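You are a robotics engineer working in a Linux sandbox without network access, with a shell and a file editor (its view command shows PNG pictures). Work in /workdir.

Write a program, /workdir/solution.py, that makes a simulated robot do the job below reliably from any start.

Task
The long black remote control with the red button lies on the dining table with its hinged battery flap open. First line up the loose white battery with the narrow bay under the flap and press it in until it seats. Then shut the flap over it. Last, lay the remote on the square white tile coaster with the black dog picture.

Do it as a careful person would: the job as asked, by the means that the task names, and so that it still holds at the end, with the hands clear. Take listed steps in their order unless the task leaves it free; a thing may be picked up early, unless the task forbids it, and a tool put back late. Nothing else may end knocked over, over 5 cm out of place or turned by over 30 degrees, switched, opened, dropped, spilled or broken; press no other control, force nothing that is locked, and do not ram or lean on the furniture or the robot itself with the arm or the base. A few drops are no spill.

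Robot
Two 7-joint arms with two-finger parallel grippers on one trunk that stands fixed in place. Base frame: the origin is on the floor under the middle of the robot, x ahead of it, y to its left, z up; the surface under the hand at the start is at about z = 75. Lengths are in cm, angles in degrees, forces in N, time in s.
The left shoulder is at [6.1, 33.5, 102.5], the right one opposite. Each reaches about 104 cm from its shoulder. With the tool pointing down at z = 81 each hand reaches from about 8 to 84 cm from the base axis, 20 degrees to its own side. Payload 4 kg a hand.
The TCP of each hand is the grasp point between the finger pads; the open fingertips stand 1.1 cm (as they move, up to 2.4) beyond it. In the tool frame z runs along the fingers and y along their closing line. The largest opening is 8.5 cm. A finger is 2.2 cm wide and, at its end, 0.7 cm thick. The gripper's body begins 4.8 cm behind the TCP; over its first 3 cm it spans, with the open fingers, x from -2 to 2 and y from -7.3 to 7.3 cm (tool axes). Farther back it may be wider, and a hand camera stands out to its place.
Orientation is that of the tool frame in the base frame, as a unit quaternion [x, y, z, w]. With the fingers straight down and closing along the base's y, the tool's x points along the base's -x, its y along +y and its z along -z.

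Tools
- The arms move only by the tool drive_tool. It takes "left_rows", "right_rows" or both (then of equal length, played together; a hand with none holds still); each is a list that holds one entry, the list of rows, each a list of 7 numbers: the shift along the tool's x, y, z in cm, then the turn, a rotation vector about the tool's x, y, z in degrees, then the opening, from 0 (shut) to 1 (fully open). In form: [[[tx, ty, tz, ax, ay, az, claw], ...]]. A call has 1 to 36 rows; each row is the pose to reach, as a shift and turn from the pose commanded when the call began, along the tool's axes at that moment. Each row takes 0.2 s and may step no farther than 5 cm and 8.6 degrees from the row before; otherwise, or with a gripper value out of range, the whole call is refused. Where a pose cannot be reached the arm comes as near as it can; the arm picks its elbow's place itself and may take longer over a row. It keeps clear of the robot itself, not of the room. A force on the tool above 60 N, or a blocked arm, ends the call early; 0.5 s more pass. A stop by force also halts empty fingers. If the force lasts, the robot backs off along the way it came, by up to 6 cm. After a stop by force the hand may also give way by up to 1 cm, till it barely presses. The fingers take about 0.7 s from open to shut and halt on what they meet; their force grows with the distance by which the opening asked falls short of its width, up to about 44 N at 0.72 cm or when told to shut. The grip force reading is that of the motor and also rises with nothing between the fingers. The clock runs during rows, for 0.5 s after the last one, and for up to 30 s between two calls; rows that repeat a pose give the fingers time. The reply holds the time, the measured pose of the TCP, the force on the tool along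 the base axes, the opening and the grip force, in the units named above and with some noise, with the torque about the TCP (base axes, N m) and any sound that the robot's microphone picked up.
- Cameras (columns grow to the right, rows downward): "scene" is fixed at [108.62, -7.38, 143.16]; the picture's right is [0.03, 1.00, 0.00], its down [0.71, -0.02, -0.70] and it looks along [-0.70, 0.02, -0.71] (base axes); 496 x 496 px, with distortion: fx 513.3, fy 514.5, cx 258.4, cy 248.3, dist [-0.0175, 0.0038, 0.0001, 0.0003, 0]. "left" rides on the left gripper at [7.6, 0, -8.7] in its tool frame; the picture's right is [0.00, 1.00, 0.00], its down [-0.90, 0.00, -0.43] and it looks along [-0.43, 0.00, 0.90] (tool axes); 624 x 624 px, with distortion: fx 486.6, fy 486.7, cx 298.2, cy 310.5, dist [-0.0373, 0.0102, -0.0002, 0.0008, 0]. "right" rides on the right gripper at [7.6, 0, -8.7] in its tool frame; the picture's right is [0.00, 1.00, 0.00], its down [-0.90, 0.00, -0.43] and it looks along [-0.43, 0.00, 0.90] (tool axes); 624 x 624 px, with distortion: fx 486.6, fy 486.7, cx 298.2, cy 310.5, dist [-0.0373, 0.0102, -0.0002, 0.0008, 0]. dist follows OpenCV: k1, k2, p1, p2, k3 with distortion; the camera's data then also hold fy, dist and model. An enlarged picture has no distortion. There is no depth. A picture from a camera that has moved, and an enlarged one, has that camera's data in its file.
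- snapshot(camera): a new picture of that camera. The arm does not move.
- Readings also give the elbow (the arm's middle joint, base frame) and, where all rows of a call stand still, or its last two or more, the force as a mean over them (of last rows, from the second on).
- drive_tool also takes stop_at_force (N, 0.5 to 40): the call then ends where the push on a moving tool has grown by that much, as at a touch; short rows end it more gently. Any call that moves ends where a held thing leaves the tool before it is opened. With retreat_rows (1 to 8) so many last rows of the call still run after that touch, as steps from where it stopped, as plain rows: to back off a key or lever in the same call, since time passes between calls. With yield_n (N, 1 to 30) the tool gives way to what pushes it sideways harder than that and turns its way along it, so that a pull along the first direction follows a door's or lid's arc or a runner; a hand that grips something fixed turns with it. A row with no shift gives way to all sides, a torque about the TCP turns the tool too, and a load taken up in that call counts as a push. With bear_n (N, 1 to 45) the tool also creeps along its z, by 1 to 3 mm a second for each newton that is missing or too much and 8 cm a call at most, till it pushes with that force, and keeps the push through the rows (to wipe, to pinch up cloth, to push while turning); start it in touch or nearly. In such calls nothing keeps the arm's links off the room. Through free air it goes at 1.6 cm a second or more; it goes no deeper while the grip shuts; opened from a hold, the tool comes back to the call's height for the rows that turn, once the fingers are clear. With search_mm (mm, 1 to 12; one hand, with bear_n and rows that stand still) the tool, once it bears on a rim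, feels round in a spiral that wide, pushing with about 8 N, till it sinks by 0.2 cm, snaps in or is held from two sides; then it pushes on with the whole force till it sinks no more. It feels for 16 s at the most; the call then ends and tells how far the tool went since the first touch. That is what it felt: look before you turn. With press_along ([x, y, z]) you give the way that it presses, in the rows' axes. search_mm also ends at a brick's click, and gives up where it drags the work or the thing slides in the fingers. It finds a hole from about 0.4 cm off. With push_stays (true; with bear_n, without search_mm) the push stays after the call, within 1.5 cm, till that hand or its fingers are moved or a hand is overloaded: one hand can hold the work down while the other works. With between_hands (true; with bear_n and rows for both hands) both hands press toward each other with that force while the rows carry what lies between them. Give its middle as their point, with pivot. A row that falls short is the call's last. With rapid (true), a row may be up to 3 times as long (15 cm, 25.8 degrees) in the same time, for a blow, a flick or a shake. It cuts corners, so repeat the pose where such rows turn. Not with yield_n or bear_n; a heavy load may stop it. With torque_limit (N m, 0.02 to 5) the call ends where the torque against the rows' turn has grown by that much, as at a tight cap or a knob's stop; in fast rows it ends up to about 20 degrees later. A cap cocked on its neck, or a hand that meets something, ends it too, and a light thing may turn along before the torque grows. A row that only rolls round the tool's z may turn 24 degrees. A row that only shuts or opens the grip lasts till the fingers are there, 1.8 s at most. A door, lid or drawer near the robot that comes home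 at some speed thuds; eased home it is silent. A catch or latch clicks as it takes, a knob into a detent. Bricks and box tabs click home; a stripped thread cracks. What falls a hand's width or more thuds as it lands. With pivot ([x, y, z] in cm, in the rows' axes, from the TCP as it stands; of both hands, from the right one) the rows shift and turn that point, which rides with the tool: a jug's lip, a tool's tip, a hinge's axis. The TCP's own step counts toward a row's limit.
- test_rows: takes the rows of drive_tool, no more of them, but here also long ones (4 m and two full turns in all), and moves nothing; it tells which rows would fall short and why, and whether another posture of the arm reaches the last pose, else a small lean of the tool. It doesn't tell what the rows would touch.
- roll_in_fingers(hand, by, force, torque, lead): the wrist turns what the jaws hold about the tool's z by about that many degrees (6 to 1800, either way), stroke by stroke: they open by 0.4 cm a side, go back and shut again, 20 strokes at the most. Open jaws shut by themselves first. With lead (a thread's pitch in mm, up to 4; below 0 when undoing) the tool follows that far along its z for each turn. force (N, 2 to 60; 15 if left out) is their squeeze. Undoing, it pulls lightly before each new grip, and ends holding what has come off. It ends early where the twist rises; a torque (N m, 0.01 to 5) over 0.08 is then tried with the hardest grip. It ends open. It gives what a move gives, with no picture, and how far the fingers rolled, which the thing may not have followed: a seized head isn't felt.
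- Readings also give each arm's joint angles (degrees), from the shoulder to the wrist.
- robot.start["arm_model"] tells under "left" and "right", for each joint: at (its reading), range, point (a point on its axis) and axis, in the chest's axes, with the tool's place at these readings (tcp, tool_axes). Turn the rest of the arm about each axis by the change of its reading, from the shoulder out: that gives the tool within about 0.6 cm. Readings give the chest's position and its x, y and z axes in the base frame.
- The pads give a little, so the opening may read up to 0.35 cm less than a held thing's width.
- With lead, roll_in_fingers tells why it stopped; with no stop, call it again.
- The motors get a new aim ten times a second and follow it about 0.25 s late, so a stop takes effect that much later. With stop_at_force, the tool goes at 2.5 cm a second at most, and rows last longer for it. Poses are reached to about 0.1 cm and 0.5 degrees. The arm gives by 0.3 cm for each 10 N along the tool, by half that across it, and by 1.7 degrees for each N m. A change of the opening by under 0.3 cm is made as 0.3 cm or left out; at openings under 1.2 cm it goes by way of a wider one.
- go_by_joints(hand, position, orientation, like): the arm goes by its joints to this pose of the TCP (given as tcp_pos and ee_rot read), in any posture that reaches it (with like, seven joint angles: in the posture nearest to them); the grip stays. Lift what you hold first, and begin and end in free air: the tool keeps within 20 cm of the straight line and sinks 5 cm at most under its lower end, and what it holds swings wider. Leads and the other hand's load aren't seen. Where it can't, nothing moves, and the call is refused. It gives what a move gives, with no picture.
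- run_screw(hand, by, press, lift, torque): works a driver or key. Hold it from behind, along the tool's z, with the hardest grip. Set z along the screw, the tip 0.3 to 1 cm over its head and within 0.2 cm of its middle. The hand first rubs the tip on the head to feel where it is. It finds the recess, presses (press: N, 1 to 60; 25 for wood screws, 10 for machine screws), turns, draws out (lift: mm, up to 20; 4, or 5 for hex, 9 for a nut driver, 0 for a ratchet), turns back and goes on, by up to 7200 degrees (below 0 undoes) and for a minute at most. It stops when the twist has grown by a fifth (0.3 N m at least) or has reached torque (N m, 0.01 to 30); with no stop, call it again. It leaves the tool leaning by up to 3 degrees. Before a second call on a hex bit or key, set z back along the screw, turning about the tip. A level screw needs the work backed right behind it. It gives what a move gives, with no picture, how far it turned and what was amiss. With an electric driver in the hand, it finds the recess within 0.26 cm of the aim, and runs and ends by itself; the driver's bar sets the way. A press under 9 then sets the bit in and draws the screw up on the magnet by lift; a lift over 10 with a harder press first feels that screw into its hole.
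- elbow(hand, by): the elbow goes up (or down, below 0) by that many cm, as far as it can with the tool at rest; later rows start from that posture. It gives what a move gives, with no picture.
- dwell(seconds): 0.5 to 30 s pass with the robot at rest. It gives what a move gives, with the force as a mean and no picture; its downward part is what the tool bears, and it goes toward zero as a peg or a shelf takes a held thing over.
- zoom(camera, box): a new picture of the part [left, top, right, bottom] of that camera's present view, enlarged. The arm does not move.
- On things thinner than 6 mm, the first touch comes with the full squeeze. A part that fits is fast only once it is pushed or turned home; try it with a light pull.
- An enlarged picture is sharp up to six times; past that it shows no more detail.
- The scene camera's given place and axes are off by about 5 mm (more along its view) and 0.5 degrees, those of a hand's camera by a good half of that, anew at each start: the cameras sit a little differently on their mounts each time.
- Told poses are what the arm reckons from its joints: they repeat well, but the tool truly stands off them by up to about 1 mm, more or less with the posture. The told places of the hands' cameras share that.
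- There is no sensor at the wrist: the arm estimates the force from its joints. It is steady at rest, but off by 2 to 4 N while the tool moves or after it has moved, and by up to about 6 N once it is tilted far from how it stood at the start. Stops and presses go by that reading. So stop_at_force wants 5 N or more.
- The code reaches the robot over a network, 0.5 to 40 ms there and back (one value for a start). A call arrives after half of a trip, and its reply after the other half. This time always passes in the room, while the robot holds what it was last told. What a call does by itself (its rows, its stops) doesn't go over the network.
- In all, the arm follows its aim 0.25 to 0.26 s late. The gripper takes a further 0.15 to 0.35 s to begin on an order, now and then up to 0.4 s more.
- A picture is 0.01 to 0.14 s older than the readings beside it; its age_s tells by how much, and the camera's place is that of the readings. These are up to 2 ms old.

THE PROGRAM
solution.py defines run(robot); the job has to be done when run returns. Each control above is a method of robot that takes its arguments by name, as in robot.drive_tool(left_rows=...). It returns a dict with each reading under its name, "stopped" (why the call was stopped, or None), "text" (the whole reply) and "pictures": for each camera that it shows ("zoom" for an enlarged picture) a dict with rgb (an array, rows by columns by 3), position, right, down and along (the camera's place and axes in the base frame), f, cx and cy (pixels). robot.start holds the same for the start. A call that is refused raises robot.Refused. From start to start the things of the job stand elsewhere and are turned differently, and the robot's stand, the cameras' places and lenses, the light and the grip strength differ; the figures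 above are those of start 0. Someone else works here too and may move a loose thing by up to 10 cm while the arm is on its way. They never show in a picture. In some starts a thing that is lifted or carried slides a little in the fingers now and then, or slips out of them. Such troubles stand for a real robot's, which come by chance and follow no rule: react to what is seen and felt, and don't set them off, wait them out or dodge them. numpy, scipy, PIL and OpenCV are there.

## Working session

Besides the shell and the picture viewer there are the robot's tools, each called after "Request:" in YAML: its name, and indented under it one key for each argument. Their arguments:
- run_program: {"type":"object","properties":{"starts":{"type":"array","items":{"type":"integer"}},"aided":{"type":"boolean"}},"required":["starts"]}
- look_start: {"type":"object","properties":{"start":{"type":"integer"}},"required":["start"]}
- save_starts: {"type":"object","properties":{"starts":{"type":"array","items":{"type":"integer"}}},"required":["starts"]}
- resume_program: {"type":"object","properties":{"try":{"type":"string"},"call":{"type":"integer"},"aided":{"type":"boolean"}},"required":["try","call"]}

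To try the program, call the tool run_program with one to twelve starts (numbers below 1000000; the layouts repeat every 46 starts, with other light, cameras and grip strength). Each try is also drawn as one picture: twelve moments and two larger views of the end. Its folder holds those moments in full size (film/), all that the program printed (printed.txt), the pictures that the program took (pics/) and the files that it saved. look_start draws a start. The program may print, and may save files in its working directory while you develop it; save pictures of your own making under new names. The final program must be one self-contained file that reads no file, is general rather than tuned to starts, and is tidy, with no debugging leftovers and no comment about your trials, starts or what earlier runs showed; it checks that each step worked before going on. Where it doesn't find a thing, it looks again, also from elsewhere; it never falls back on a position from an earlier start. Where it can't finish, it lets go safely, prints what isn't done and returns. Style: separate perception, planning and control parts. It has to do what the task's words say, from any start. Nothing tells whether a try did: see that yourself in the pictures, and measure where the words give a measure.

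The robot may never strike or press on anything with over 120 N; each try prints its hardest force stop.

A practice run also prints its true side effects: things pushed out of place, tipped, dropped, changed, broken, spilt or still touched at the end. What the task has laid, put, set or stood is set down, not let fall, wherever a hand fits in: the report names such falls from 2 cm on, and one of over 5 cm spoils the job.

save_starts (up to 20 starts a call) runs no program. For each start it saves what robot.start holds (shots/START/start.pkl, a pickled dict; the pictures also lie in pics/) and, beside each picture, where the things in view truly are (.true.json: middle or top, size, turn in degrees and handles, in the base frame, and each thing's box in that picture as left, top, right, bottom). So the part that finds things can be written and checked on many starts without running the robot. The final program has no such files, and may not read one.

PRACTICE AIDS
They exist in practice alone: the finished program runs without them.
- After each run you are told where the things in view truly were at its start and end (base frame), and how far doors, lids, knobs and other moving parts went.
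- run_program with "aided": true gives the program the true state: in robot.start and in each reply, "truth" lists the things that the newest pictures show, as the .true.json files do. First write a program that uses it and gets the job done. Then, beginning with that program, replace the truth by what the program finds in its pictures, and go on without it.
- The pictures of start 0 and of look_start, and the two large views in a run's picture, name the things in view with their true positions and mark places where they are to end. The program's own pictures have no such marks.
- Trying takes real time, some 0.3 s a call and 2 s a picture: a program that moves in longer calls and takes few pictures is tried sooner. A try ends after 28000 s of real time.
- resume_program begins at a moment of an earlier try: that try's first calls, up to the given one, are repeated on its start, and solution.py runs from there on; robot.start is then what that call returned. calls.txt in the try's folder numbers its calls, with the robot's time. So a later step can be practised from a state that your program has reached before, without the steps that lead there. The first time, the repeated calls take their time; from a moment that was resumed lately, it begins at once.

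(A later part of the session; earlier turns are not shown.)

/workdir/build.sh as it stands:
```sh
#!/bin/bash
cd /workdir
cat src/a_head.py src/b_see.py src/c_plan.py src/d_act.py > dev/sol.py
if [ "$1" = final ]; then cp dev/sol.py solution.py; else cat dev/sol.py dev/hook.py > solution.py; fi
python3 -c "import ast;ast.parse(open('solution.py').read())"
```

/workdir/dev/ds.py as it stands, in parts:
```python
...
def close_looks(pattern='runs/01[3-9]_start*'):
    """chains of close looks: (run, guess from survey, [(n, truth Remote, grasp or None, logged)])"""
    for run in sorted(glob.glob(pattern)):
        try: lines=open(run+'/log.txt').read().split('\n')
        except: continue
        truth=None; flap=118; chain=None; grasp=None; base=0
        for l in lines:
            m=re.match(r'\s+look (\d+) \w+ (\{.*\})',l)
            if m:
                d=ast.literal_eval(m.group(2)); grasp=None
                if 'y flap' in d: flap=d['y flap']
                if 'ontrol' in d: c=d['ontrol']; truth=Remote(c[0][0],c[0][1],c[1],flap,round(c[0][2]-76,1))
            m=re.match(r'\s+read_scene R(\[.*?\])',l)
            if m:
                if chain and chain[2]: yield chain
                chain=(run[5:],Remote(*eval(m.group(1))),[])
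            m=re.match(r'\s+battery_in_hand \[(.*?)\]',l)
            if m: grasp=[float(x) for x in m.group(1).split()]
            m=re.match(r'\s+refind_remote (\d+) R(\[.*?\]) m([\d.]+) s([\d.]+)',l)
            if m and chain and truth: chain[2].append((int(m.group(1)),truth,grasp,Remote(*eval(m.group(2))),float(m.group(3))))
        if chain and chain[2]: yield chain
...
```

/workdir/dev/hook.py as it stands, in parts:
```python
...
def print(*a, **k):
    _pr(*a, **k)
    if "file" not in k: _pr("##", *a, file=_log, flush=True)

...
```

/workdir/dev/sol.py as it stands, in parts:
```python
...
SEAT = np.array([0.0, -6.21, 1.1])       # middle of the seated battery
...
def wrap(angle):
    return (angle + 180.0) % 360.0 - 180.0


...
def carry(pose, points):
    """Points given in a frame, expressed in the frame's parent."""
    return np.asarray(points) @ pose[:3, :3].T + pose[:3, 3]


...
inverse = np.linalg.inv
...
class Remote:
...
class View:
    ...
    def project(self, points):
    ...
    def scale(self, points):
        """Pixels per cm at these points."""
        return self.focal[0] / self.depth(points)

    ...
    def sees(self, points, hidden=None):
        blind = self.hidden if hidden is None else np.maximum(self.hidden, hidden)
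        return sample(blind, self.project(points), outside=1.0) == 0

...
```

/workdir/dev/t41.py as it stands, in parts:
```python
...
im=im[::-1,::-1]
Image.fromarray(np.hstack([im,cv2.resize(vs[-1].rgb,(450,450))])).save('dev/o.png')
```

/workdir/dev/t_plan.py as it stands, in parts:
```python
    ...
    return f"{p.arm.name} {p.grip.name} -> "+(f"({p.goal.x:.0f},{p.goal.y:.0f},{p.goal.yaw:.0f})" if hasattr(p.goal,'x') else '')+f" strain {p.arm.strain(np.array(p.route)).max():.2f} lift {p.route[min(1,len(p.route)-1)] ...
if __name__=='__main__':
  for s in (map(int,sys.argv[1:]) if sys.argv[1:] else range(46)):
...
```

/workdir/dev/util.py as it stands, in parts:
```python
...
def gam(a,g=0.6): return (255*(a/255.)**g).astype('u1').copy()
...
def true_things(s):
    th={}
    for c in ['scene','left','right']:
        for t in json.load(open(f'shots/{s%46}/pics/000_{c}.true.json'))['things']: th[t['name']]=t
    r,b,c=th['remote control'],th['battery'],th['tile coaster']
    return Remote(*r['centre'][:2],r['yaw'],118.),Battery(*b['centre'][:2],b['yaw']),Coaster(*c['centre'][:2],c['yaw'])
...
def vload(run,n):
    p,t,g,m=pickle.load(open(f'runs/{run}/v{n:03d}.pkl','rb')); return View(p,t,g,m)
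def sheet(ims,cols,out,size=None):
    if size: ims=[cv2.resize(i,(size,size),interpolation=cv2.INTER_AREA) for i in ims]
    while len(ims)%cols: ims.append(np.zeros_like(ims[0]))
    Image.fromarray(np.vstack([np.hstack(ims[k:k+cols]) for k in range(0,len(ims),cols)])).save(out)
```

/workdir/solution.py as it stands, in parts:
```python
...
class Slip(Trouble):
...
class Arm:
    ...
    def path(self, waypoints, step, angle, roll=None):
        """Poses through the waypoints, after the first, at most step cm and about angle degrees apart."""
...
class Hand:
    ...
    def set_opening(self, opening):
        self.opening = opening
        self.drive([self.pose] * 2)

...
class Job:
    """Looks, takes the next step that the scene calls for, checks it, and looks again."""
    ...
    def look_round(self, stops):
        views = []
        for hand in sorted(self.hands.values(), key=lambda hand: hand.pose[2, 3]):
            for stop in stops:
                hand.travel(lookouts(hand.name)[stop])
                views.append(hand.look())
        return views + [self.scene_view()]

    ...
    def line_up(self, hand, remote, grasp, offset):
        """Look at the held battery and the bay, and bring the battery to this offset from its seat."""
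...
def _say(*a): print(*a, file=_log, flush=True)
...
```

```bash
cd /workdir && cat > dev/mkscen.py <<'E'
# python3 dev/mkscen.py file.py  start:scenario ...  -> appends a scenario table (keyed by layout) and file.py to solution.py
import sys; sys.path.insert(0,'dev')
from util import true_things
tab=[((true_things(int(a.split(':')[0]))[0].x,true_things(int(a.split(':')[0]))[0].y,true_things(int(a.split(':')[0]))[2].y),eval(a.split(':',1)[1])) for a in sys.argv[2:]]
open('solution.py','a').write(f'''
_TAB={tab!r}; _S=[None]
_rs0=read_scene
def read_scene(*a):
    r=_rs0(*a)
    if _S[0] is None:
        _S[0]=min(_TAB,key=lambda e:np.linalg.norm(np.subtract(e[0],(r.remote.x,r.remote.y,r.coaster.y))))[1]; _say("SCENARIO",_S[0])
    return r
'''+open(sys.argv[1]).read())
E
cat > dev/scen_drop.py <<'E'
_DONE=[False]
_eb=Job.enter_bay
def _drop(self,hand,grasp):
    if _DONE[0]: return _eb(self,hand,grasp)
    _DONE[0]=True
    if _S[0]!='beside': self.line_up(hand,self.scene.remote,grasp,_S[0])
    hand.set_opening(1.8); hand.holding=False
    raise Slip("test drop")
Job.enter_bay=_drop
_sv=Job.survey
def _survey(self,thorough):
    if _DONE[0] and _STOP:
        views=self.look_round((0,2,3,1)); _say("VIEWS",[v.n for v in views])
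        raise SystemExit0()
    _sv(self,thorough)
class SystemExit0(Exception): pass
Job.survey=_survey
_STOP=True
_run2=run
def run(robot):
    try: _run2(robot)
    except SystemExit0: pass
E
./build.sh; python3 dev/mkscen.py dev/scen_drop.py "6:'beside'" "15:(0,-0.3,2.0)" "12:(0,0,1.5)" "23:(0,-1.1,2.4)" "22:(0.6,0,1.5)" "38:(0,-0.6,2.2)" && python3 dev/t_plan.py 23 22 38 21 30 25 2>&1 | cut -c1-150
```

```text
23 R(70,9,-70)  | MOVE left (body, 6.5, 90, 15) -> (63,7,180) strain 0.47 lift 2.5 | INS left (battery, 180, 0) ->  strain 0.63 lift 1.5 | LAY right (
22 R(67,8,-95)  | INS left (battery, 180, 0) ->  strain 0.62 lift 1.5 | LAY right (body, 1.0, 90, 15) -> (56,-43,260) strain 0.59 lift 3.3 0s
38 R(63,13,-65)  | MOVE left (body, 3.0, 90, 0) -> (61,7,180) strain 0.07 lift 2.5 | INS left (battery, 180, 0) ->  strain 0.00 lift 1.5 | LAY right (
21 R(63,6,-2)  | MOVE left (body, 3.0, -90, 0) -> (65,9,165) strain 0.43 lift 2.5 | INS left (battery, 180, 0) ->  strain 0.54 lift 1.5 | LAY right (b
30 R(71,2,93)  | MOVE right (body, 1.0, -90, 15) -> (63,5,180) strain 0.26 lift 2.5 | INS left (battery, 180, 0) ->  strain 0.61 lift 1.5 | LAY right 
25 R(70,-1,-125)  | MOVE left (body, -2.3, 90, 42) -> (67,-9,195) strain 0.00 lift 2.5 | INS left (battery, 180, 0) ->  strain 0.75 lift 1.5 | LAY rig
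```

Request:
run_program:
  starts: [6,15,12,23,22,38]
  aided: true

```text
start 6: the program ran to its end; ended at 114 s after 55 calls; force stops 0; side effects: none; picture: runs/018_start6/film.png
truly, at the start (base frame, cm): remote control middle [66.2, 7.9, 76.0], turned -91.0 degrees; remote control battery flap middle [63.3, 7.9, 80.2], turned to 118.0 degrees (shut 0.0, open 125.0); tile coaster middle [66.8, -8.6, 75.4], turned 133.0 degrees; remote control channel up button middle [67.0, 6.1, 77.2], slid to -0.0 (shut 0.0, open 0.2); battery middle [68.1, 20.0, 75.7], turned 180.0 degrees; remote control channel down button middle [67.0, 9.7, 77.2], slid to -0.0 (shut 0.0, open 0.2); remote control power button middle [72.4, 7.8, 77.2], slid to -0.0 (shut 0.0, open 0.2); candle lid middle [90.0, -20.0, 85.2], turned 180.0 degrees; jar candle middle [90.0, -20.0, 80.0], turned 180.0 degrees
truly, at the end (base frame, cm): remote control middle [66.2, 7.9, 76.0], turned -91.0 degrees; remote control battery flap middle [63.3, 7.9, 80.2], turned to 118.0 degrees (shut 0.0, open 125.0); tile coaster middle [66.8, -8.6, 75.4], turned 133.0 degrees; battery middle [57.5, 8.2, 76.1], turned -91.0 degrees; remote control channel down button middle [67.1, 9.7, 77.2], slid to -0.0 (shut 0.0, open 0.2); remote control channel up button middle [67.0, 6.1, 77.2], slid to -0.0 (shut 0.0, open 0.2); candle lid middle [90.0, -20.0, 85.2], turned 180.0 degrees; remote control power button middle [72.4, 7.8, 77.2], slid to -0.0 (shut 0.0, open 0.2)
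truly, parts that move: remote control battery flap turns from 0 (shut) to 125 (open) degrees: 118 at the start, 118 to 118 on the way, 118 at the end; remote control channel up button slides from 0 (shut) to 2 (open) mm: -0 at the start, -0 to -0 on the way, -0 at the end; remote control channel down button slides from 0 (shut) to 2 (open) mm: -0 at the start, -0 to -0 on the way, -0 at the end; remote control power button slides from 0 (shut) to 2 (open) mm: -0 at the start, -0 to -0 on the way, -0 at the end; front charger bay slides from 0 (shut) to 0 (open) mm: -0 at the start, -0 to -0 on the way, -0 at the end; back charger bay slides from 0 (shut) to 0 (open) mm: -0 at the start, -0 to -0 on the way, -0 at the end; lighter switch slides from 0 (shut) to 10 (open) mm: 0 at the start, 0 to 0 on the way, 0 at the end
Putting the battery into the bay with the left hand.
Trouble: test drop.

start 15: the program ran to its end; ended at 176 s after 90 calls; force stops 0; side effects: none; picture: runs/018_start15/film.png
truly, at the start (base frame, cm): remote control middle [63.1, -2.7, 76.0], turned -128.0 degrees; remote control battery flap middle [60.8, -1.0, 80.2], turned to 118.0 degrees (shut 0.0, open 125.0); tile coaster middle [59.6, -23.2, 75.4], turned 123.0 degrees; battery middle [68.1, 15.0, 75.7], turned -180.0 degrees; remote control channel up button middle [62.7, -4.7, 77.2], slid to -0.0 (shut 0.0, open 0.2); remote control power button middle [68.0, -6.6, 77.2], slid to -0.0 (shut 0.0, open 0.2); remote control channel down button middle [64.9, -1.9, 77.2], slid to -0.0 (shut 0.0, open 0.2)
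truly, at the end (base frame, cm): remote control middle [63.0, -2.8, 76.0], turned -127.0 degrees; remote control battery flap middle [60.7, -1.1, 80.2], turned to 118.0 degrees (shut 0.0, open 125.0); tile coaster middle [59.6, -23.2, 75.4], turned 123.0 degrees; candle lid middle [90.0, -25.0, 85.2], turned -180.0 degrees; battery tester middle [83.0, 53.0, 76.6], turned -90.0 degrees; remote control channel up button middle [62.6, -4.8, 77.2], slid to -0.0 (shut 0.0, open 0.2); remote control power button middle [68.0, -6.6, 77.2], slid to -0.0 (shut 0.0, open 0.2)
truly, parts that move: remote control battery flap turns from 0 (shut) to 125 (open) degrees: 118 at the start, 118 to 118 on the way, 118 at the end; remote control channel up button slides from 0 (shut) to 2 (open) mm: -0 at the start, -0 to -0 on the way, -0 at the end; remote control power button slides from 0 (shut) to 2 (open) mm: -0 at the start, -0 to -0 on the way, -0 at the end; remote control channel down button slides from 0 (shut) to 2 (open) mm: -0 at the start, -0 to -0 on the way, -0 at the end; battery tester test button slides from 0 (shut) to 2 (open) mm: -0 at the start, -0 to -0 on the way, -0 at the end; front charger bay slides from 0 (shut) to 0 (open) mm: -0 at the start, -0 to -0 on the way, -0 at the end; back charger bay slides from 0 (shut) to 0 (open) mm: -0 at the start, -0 to -0 on the way, -0 at the end; lighter switch slides from 0 (shut) to 10 (open) mm: 0 at the start, 0 to 0 on the way, 0 at the end
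Putting the battery into the bay with the left hand.
Trouble: the thing slipped out of the fingers.
Putting the battery into the bay with the left hand.
Trouble: test drop.

start 12: the program ran to its end; ended at 119 s after 58 calls; force stops 0; side effects: none; picture: runs/018_start12/film.png
truly, at the start (base frame, cm): remote control middle [57.0, 14.0, 76.0], turned 40.0 degrees; remote control battery flap middle [58.8, 11.8, 80.2], turned to 118.0 degrees (shut 0.0, open 125.0); tile coaster middle [56.6, -5.3, 75.4], turned -151.0 degrees; remote control power button middle [52.9, 18.8, 77.2], slid to -0.0 (shut 0.0, open 0.2); battery middle [68.1, 25.0, 75.7], turned 180.0 degrees; remote control channel up button middle [57.8, 15.8, 77.2], slid to -0.0 (shut 0.0, open 0.2); remote control channel down button middle [55.0, 13.5, 77.2], slid to -0.0 (shut 0.0, open 0.2); candle lid middle [90.0, -15.0, 85.2], turned 180.0 degrees; jar candle middle [90.0, -15.0, 80.0], turned 180.0 degrees; candle snuffer middle [90.8, 41.0, 76.6], turned -90.0 degrees
truly, at the end (base frame, cm): remote control middle [57.0, 14.0, 76.0], turned 40.0 degrees; remote control battery flap middle [58.8, 11.8, 80.2], turned to 118.0 degrees (shut 0.0, open 125.0); tile coaster middle [56.6, -5.3, 75.4], turned -151.0 degrees; remote control power button middle [52.9, 18.8, 77.2], slid to -0.0 (shut 0.0, open 0.2); remote control channel up button middle [57.8, 15.8, 77.2], slid to -0.0 (shut 0.0, open 0.2); remote control channel down button middle [55.1, 13.5, 77.2], slid to -0.0 (shut 0.0, open 0.2); battery middle [61.0, 9.1, 76.8], turned 40.0 degrees; front charger bay middle [88.8, 26.7, 78.6], slid to -0.0 (shut 0.0, open 0.0); battery tester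 test button middle [79.6, 63.0, 77.2], slid to -0.0 (shut 0.0, open 0.2)
truly, parts that move: remote control battery flap turns from 0 (shut) to 125 (open) degrees: 118 at the start, 118 to 118 on the way, 118 at the end; remote control power button slides from 0 (shut) to 2 (open) mm: -0 at the start, -0 to -0 on the way, -0 at the end; remote control channel up button slides from 0 (shut) to 2 (open) mm: -0 at the start, -0 to -0 on the way, -0 at the end; remote control channel down button slides from 0 (shut) to 2 (open) mm: -0 at the start, -0 to -0 on the way, -0 at the end; front charger bay slides from 0 (shut) to 0 (open) mm: -0 at the start, -0 to -0 on the way, -0 at the end; back charger bay slides from 0 (shut) to 0 (open) mm: -0 at the start, -0 to -0 on the way, -0 at the end; lighter switch slides from 0 (shut) to 10 (open) mm: 0 at the start, 0 to 0 on the way, 0 at the end; battery tester test button slides from 0 (shut) to 2 (open) mm: -0 at the start, -0 to -0 on the way, -0 at the end
Putting the battery into the bay with the left hand.
Trouble: test drop.

start 23: the program ran to its end; ended at 176 s after 84 calls; force stops 0; side effects: none; picture: runs/018_start23/film.png
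truly, at the start (base frame, cm): remote control middle [70.2, 9.0, 76.0], turned -70.0 degrees; remote control battery flap middle [67.5, 8.0, 80.2], turned to 118.0 degrees (shut 0.0, open 125.0); tile coaster middle [60.2, -14.9, 75.4], turned -12.0 degrees; remote control channel down button middle [70.4, 11.0, 77.2], slid to -0.0 (shut 0.0, open 0.2); battery middle [73.1, 20.0, 75.7], turned -180.0 degrees; remote control channel up button middle [71.6, 7.6, 77.2], slid to -0.0 (shut 0.0, open 0.2); remote control power button middle [76.0, 11.1, 77.2], slid to -0.0 (shut 0.0, open 0.2)
truly, at the end (base frame, cm): remote control middle [61.0, 5.0, 76.0], turned 179.0 degrees; remote control battery flap middle [61.0, 7.8, 80.2], turned to 118.1 degrees (shut 0.0, open 125.0); tile coaster middle [60.2, -14.9, 75.4], turned -12.0 degrees; battery middle [61.2, 13.0, 76.1], turned -160.0 degrees; remote control channel up button middle [59.2, 4.2, 77.2], slid to -0.0 (shut 0.0, open 0.2); remote control channel down button middle [62.8, 4.1, 77.2], slid to -0.0 (shut 0.0, open 0.2)
truly, parts that move: remote control battery flap turns from 0 (shut) to 125 (open) degrees: 118 at the start, 118 to 118.1 on the way, 118.1 at the end; remote control channel down button slides from 0 (shut) to 2 (open) mm: -0 at the start, -0 to -0 on the way, -0 at the end; remote control channel up button slides from 0 (shut) to 2 (open) mm: -0 at the start, -0 to -0 on the way, -0 at the end; remote control power button slides from 0 (shut) to 2 (open) mm: -0 at the start, -0 to -0 on the way, -0 at the end; front charger bay slides from 0 (shut) to 0 (open) mm: -0 at the start, -0 to -0 on the way, -0 at the end; back charger bay slides from 0 (shut) to 0 (open) mm: -0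 at the start, -0 to -0 on the way, -0 at the end; lighter switch slides from 0 (shut) to 10 (open) mm: 0 at the start, 0 to 0 on the way, 0 at the end; battery tester test button slides from 0 (shut) to 2 (open) mm: -0 at the start, -0 to -0 on the way, -0 at the end
Moving the remote control with the left hand.
Putting the battery into the bay with the left hand.
Trouble: test drop.

start 22: the program ran to its end; ended at 173 s after 82 calls; force stops 0; side effects: none; picture: runs/018_start22/film.png
truly, at the start (base frame, cm): remote control middle [66.8, 8.1, 76.0], turned -95.0 degrees; remote control battery flap middle [63.9, 8.4, 80.2], turned to 118.0 degrees (shut 0.0, open 125.0); tile coaster middle [56.3, -43.1, 75.4], turned 121.0 degrees; remote control channel down button middle [67.8, 9.8, 77.2], slid to -0.0 (shut 0.0, open 0.2); battery middle [68.1, 15.0, 75.7], turned 180.0 degrees; remote control channel up button middle [67.4, 6.2, 77.2], slid to -0.0 (shut 0.0, open 0.2); remote control power button middle [73.0, 7.5, 77.2], slid to -0.0 (shut 0.0, open 0.2); front charger bay middle [88.8, 16.7, 78.6], slid to -0.0 (shut 0.0, open 0.0); back charger bay middle [88.8, 12.5, 78.6], slid to -0.0 (shut 0.0, open 0.0); battery charger middle [88.0, 14.2, 76.5], turned -180.0 degrees
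truly, at the end (base frame, cm): remote control middle [61.1, -3.1, 76.0], turned -165.0 degrees; remote control battery flap middle [60.3, -0.4, 80.2], turned to 118.1 degrees (shut 0.0, open 125.0); tile coaster middle [56.3, -43.1, 75.4], turned 121.0 degrees; remote control power button middle [62.7, -9.2, 77.2], slid to -0.0 (shut 0.0, open 0.2); candle lid middle [90.0, -25.0, 85.2], turned 180.0 degrees; battery tester middle [83.0, 53.0, 76.6], turned -90.0 degrees; remote control channel up button middle [59.6, -4.4, 77.2], slid to -0.0 (shut 0.0, open 0.2); remote control channel down button middle [63.0, -3.5, 77.2], slid to -0.0 (shut 0.0, open 0.2)
truly, parts that move: remote control battery flap turns from 0 (shut) to 125 (open) degrees: 118 at the start, 118 to 118.1 on the way, 118.1 at the end; remote control channel down button slides from 0 (shut) to 2 (open) mm: -0 at the start, -0 to -0 on the way, -0 at the end; remote control channel up button slides from 0 (shut) to 2 (open) mm: -0 at the start, -0 to -0 on the way, -0 at the end; remote control power button slides from 0 (shut) to 2 (open) mm: -0 at the start, -0 to -0 on the way, -0 at the end; front charger bay slides from 0 (shut) to 0 (open) mm: -0 at the start, -0 to -0 on the way, -0 at the end; back charger bay slides from 0 (shut) to 0 (open) mm: -0 at the start, -0 to -0 on the way, -0 at the end; battery tester test button slides from 0 (shut) to 2 (open) mm: -0 at the start, -0 to -0 on the way, -0 at the end; lighter switch slides from 0 (shut) to 10 (open) mm: 0 at the start, 0 to 0 on the way, 0 at the end
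Moving the remote control with the left hand.
Putting the battery into the bay with the left hand.
Trouble: test drop.

start 38: the program ran to its end; ended at 167 s after 81 calls; force stops 0; side effects: none; picture: runs/018_start38/film.png
truly, at the start (base frame, cm): remote control middle [63.1, 12.6, 76.0], turned -65.0 degrees; remote control battery flap middle [60.5, 11.4, 80.2], turned to 118.0 degrees (shut 0.0, open 125.0); tile coaster middle [59.4, -16.9, 75.4], turned -152.0 degrees; battery middle [68.1, 25.0, 75.7], turned -180.0 degrees; remote control channel down button middle [63.1, 14.6, 77.2], slid to -0.0 (shut 0.0, open 0.2); remote control power button middle [68.8, 15.2, 77.2], slid to -0.0 (shut 0.0, open 0.2); remote control channel up button middle [64.6, 11.3, 77.2], slid to -0.0 (shut 0.0, open 0.2); candle lid middle [90.0, -15.0, 85.2], turned -180.0 degrees; front charger bay middle [88.8, 26.7, 78.6], slid to -0.0 (shut 0.0, open 0.0); jar candle middle [90.0, -15.0, 80.0], turned -180.0 degrees; battery charger middle [88.0, 24.2, 76.5], turned -180.0 degrees; back charger bay middle [88.8, 22.5, 78.6], slid to -0.0 (shut 0.0, open 0.0); candle snuffer middle [90.8, 41.0, 76.6], turned -90.0 degrees; arc lighter middle [93.3, 35.0, 75.7], turned -90.0 degrees
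truly, at the end (base frame, cm): remote control middle [63.1, 8.8, 76.0], turned -135.0 degrees; remote control battery flap middle [61.1, 10.9, 80.2], turned to 118.0 degrees (shut 0.0, open 125.0); tile coaster middle [59.4, -16.9, 75.4], turned -152.0 degrees; battery middle [58.7, 13.3, 76.2], turned -135.0 degrees; remote control channel down button middle [65.0, 9.5, 77.2], slid to -0.0 (shut 0.0, open 0.2); remote control channel up button middle [62.5, 7.0, 77.2], slid to -0.0 (shut 0.0, open 0.2); front charger bay middle [88.8, 26.7, 78.6], slid to -0.0 (shut 0.0, open 0.0)
truly, parts that move: remote control battery flap turns from 0 (shut) to 125 (open) degrees: 118 at the start, 118 to 118.1 on the way, 118 at the end; remote control channel down button slides from 0 (shut) to 2 (open) mm: -0 at the start, -0 to -0 on the way, -0 at the end; remote control power button slides from 0 (shut) to 2 (open) mm: -0 at the start, -0 to -0 on the way, -0 at the end; remote control channel up button slides from 0 (shut) to 2 (open) mm: -0 at the start, -0 to -0 on the way, -0 at the end; front charger bay slides from 0 (shut) to 0 (open) mm: -0 at the start, -0 to -0 on the way, -0 at the end; back charger bay slides from 0 (shut) to 0 (open) mm: -0 at the start, -0 to -0 on the way, -0 at the end; lighter switch slides from 0 (shut) to 10 (open) mm: 0 at the start, 0 to 0 on the way, 0 at the end
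Moving the remote control with the left hand.
Putting the battery into the bay with the left hand.
Trouble: test drop.
```

```bash
cd /workdir && cat > dev/t_drop.py <<'E'
from util import *
import re,ast
def case(run):
    L=open(f'runs/{run}/log.txt').read(); ns=eval(re.search(r'VIEWS (.*)',L).group(1)); tr={}
    for l in L[L.index('test drop'):].split('\n'):
        m=re.match(r'\s+look (\d+) \w+ (\{.*\})',l)
        if m: tr.update(ast.literal_eval(m.group(2)))
    c=tr['ontrol']; R=Remote(c[0][0],c[0][1],c[1],118); b=tr.get('attery')
    return ns,R,b
if __name__=='__main__':
  ims=[]
  for s in (6,15,12,23,22,38):
    run=f'018_start{s}'; ns,R,b=case(run)
    print(s,b and (carry(inverse(R.pose),b[0]).round(2),wrap(b[1]-R.yaw),b[2]))
    row=[]
    for n in ns:
        v=vload(run,n); p=carry(R.pose,SEAT); 
        if not v.sees(p[None])[0]: continue
        c=v.project(p); h=7*v.scale(p)
        M=np.array([[100/h,0,100-c[0]*100/h],[0,100/h,100-c[1]*100/h]])
        im=gam(cv2.warpAffine(v.rgb,M,(200,200),flags=cv2.INTER_CUBIC)); cv2.putText(im,str(ns.index(n)),(3,15),0,0.5,(0,255,0)); row.append(im)
    ims+=(row+[np.zeros((200,200,3),'u1')]*8)[:7]
  sheet(ims,7,'dev/o.png')
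E
python3 dev/t_drop.py
```

```text
6 (array([-0.15, -8.7 ,  1.1 ]), 0.0, 25)
15 (array([-0.11, -6.34,  1.8 ]), 3.0, 140)
12 (array([-0.09, -6.32,  1.8 ]), 0.0, 1)
23 (array([-0.06, -8.  ,  1.1 ]), 21.0, 33)
22 (array([ 1.14, -5.79,  1.8 ]), 4.0, 22)
38 (array([-0.07, -6.29,  1.2 ]), 0.0, 52)
```

View /workdir/dev/o.png

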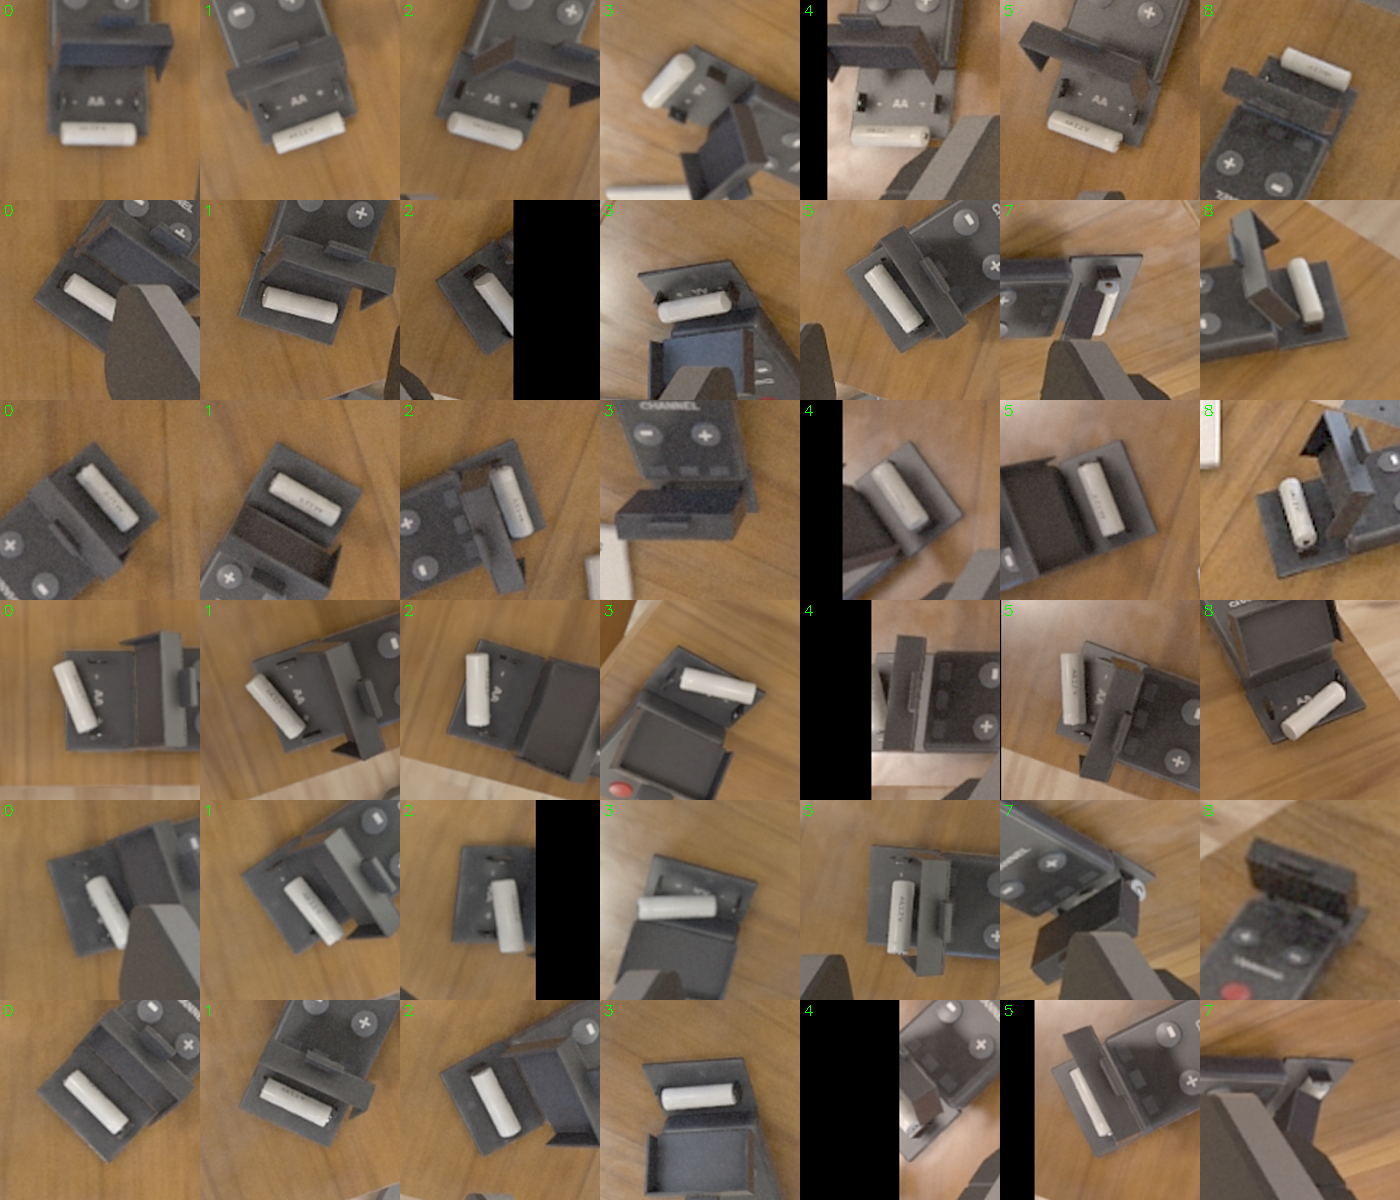

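```bash
cd /workdir && ls && cat build.sh && wc -l src/*.py && cat src/a_head.py
```

```text
build.sh
dev
pics
runs
shots
solution.py
src
start0
tbl.py
#!/bin/bash
cd /workdir
cat src/a_head.py src/b_see.py src/c_plan.py src/d_act.py > dev/sol.py
if [ "$1" = final ]; then cp dev/sol.py solution.py; else cat dev/sol.py dev/hook.py > solution.py; fi
python3 -c "import ast;ast.parse(open('solution.py').read())"
  238 src/a_head.py
  500 src/b_see.py
  401 src/c_plan.py
  436 src/d_act.py
 1575 total
"""Seat the loose battery in the remote control, shut its flap and lay the remote on the coaster.

The file has four parts: shapes and geometry, perception, planning and control.
Lengths are in cm, angles in degrees, forces in N; places are in the robot's base frame.
"""
import itertools
from collections import Counter
from dataclasses import dataclass, replace
from functools import cached_property, lru_cache

import cv2
import numpy as np
from scipy import ndimage
from scipy.spatial import cKDTree
from scipy.spatial.transform import Rotation

# ======================================================================================
# Shapes and geometry
# ======================================================================================

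HANDS = ("left", "right")
X, Y, Z = np.eye(3)
TABLE_Z = 75.0
FULL_GAP = 8.5
CAMERA = np.array([7.6, 0.0, -8.7])      # a hand's camera in the tool frame

# The remote's frame: origin under its middle, x across it toward the bay's plus contact,
# y along it toward the red button, z up.
REMOTE_WIDTH = 7.2
REMOTE_LENGTH = 17.5
RED_BUTTON = np.array([0.0, 6.3, 2.3])
HINGE = np.array([0.0, -3.95, 2.2])
SEAT = np.array([0.0, -6.21, 1.1])       # middle of the seated battery
FLAP_OPEN = 118.0

# The battery's frame: origin at its middle, x toward its plus end.
BATTERY_RADIUS = 0.7
BATTERY_LENGTH = 4.9
NUB_LENGTH = 0.08

COASTER_SIDE = 10.0
COASTER_HEIGHT = 0.8


class Trouble(Exception):
    """A step could not be carried out as planned."""
    blame = 0.5                          # how much this speaks against the grip that was used


class Slip(Trouble):
    blame = 0.15


def sind(angle):
    return np.sin(np.radians(angle))


def cosd(angle):
    return np.cos(np.radians(angle))


def wrap(angle):
    return (angle + 180.0) % 360.0 - 180.0


def frame(place=(0.0, 0.0, 0.0), axis=Z, angle=0.0):
    """4 x 4 pose: turned by angle about axis, with its origin at place."""
    pose = np.eye(4)
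    pose[:3, :3] = cv2.Rodrigues(np.radians(angle) * np.asarray(axis, float))[0]
    pose[:3, 3] = place
    return pose


def turn(axis, angle):
    return frame(axis=axis, angle=angle)


def shifted(pose, step):
    """The pose moved by a step along the base axes."""
    return frame(step) @ pose


def carry(pose, points):
    """Points given in a frame, expressed in the frame's parent."""
    return np.asarray(points) @ pose[:3, :3].T + pose[:3, 3]


def backed(tool, distance):
    """A tool pose drawn back along its fingers."""
    return tool @ frame(-distance * Z)


def pointing(place, heading, tilt=0.0):
    """Tool pose with the fingers down and the camera toward heading; tilt swings the fingers that way too."""
    return frame(place, Z, heading) @ turn(X, 180.0) @ turn(Y, tilt)


inverse = np.linalg.inv


def box(xs, ys, zs):
    return np.array(list(itertools.product(xs, ys, zs)), float)


def bevelled_box(xs, ys, zs, bevel):
    inset = [(low + bevel, high - bevel) for low, high in (xs, ys, zs)]
    return np.vstack([box(xs, inset[1], inset[2]), box(inset[0], ys, inset[2]), box(inset[0], inset[1], zs)])


def cylinder(radius, xs, sides=24):
    return np.array([[x, radius * cosd(a), radius * sind(a)] for x in xs for a in np.arange(sides) * 360 / sides])


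def flap_frame(angle):
    """The flap in the remote's frame: origin on the hinge, -y along the flap, z out of its top."""
    return frame(HINGE, X, -angle)


def remote_shape(flap):
    """Shapes are lists of convex parts, each given by its corners."""
    width = (-REMOTE_WIDTH / 2, REMOTE_WIDTH / 2)
    body = bevelled_box(width, (-3.75, 8.75), (0.0, 2.0), 0.25)
    plate = box(width, (-8.7, -3.5), (0.0, 0.4))
    tabs = [box(xs, (-6.9, -5.52), (0.4, 1.5)) for xs in ((-2.9, -2.6), (2.6, 2.9))]
    shell = np.vstack([box(width, (-4.85, -0.15), (0.1,)), box(width, (-4.8, -0.48), (-1.6,))])
    lip = box((-1.25, 1.25), (-5.9, -4.7), (-0.45, -0.1))
    return [body, plate, *tabs, carry(flap_frame(flap), shell), carry(flap_frame(flap), lip)]


BATTERY_SHAPE = [cylinder(BATTERY_RADIUS + 0.01, (-BATTERY_LENGTH / 2, BATTERY_LENGTH / 2 - NUB_LENGTH))]
COASTER_SHAPE = [box(*[(-COASTER_SIDE / 2, COASTER_SIDE / 2)] * 2, (0.0, COASTER_HEIGHT))]


def fingertip(gap):
    """How far the fingertips stand beyond the TCP at this opening."""
    return float(np.interp(gap, (0.0, 1.4, 2.6, 5.08, 7.32, 8.5), (2.42, 2.42, 2.37, 2.08, 1.54, 1.1)))


def pad_shape(gap):
    """The two finger pads, in the tool frame."""
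    half, tip = gap / 2, fingertip(gap)
    outline = [(1.1, tip - 3.75), (1.1, tip - 0.45), (0.97, tip - 0.13), (0.65, tip)]
    return [np.array([[sign * x, side * y, z] for x, z in outline for sign in (1, -1) for y in (half, half + 0.68)])
            for side in (1, -1)]


def finger_shape(gap):
    """Pads, finger backs and links, in the tool frame."""
    half, tip = gap / 2, fingertip(gap)
    knuckle_y, knuckle_z = np.interp(gap, (0, FULL_GAP), (5.8, 6.6)), np.interp(gap, (0, FULL_GAP), (-6.3, -9.2))
    back = box((-0.75, 0.75), (half + 0.6, half + 1.35), (tip - 4.4, tip - 0.6))
    joint = box((-1.4, 1.4), (half + 0.3, half + 2.9), (tip - 5.0, tip - 3.8))
    link = np.vstack([box((-1.4, 1.4), (half + 1.9, half + 2.9), (tip - 4.9, tip - 3.9)),
                      box((-1.4, 1.4), (knuckle_y - 0.6, knuckle_y + 0.6), (knuckle_z - 0.6, knuckle_z + 0.6))])
    inner = np.vstack([box((-2, 2), (half + 0.2, half + 1.4), (tip - 5.2, tip - 4.2)), box((-2, 2), (0.7, 1.9), (-8.0,))])
    return pad_shape(gap) + [part * (1, side, 1) for part in (back, joint, link, inner) for side in (1, -1)]


def gripper_shape(gap):
    """The whole hand up to the wrist, in the tool frame."""
    return finger_shape(gap) + [
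        box((-2.0, 2.0), (-3.8, 3.8), (-8.0, -4.8)), carry(turn(Y, -90), cylinder(4.6, (-31.0, -8.0), 8)),
        box((-5.3, -3.5), (-2.0, 2.0), (-13.0, -8.5)), box((6.5, 10.2), (-2.2, 2.2), (-11.5, -7.5)),
        box((0.0, 8.7), (-5.0, 5.0), (-17.0, -13.5))]


def placed(shape, pose):
    return [carry(pose, part) for part in shape]


def cloud(shape, spacing=0.5):
    """Points spread over a shape, for distance checks."""
    points = []
    for part in shape:
        for a, b in itertools.combinations(part, 2):
            points.append(np.linspace(a, b, int(np.linalg.norm(b - a) / spacing) + 2))
    points = np.vstack(points)
    return points[np.unique(np.round(points / spacing), axis=0, return_index=True)[1]]


@dataclass(frozen=True)
class Remote:
    x: float
    y: float
    yaw: float
    flap: float
    base: float = 0.0                    # height of what it lies on, over the table

    @property
    def pose(self):
        return frame((self.x, self.y, TABLE_Z + self.base), Z, self.yaw)

    @property
    def shape(self):
        return placed(remote_shape(self.flap), self.pose)


@dataclass(frozen=True)
class Battery:
    x: float
    y: float
    yaw: float                           # toward the plus end once that is known
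    base: float = 0.0

    @property
    def pose(self):
        return frame((self.x, self.y, TABLE_Z + self.base + BATTERY_RADIUS), Z, self.yaw)

    @property
    def shape(self):
        return placed(BATTERY_SHAPE, self.pose)


@dataclass(frozen=True)
class Coaster:
    x: float
    y: float
    yaw: float

    @property
    def pose(self):
        return frame((self.x, self.y, TABLE_Z), Z, self.yaw)

    @property
    def shape(self):
        return placed(COASTER_SHAPE, self.pose)


def apart(a, b):
    return float(np.hypot(a.x - b.x, a.y - b.y))


def lies_over(points, thing):
    """Which of the points are over the footprint of the remote or the coaster?"""
    size = (REMOTE_WIDTH, REMOTE_LENGTH) if isinstance(thing, Remote) else (COASTER_SIDE, COASTER_SIDE)
    return np.all(np.abs(carry(inverse(thing.pose), points)[..., :2]) < np.array(size) / 2, axis=-1)
```

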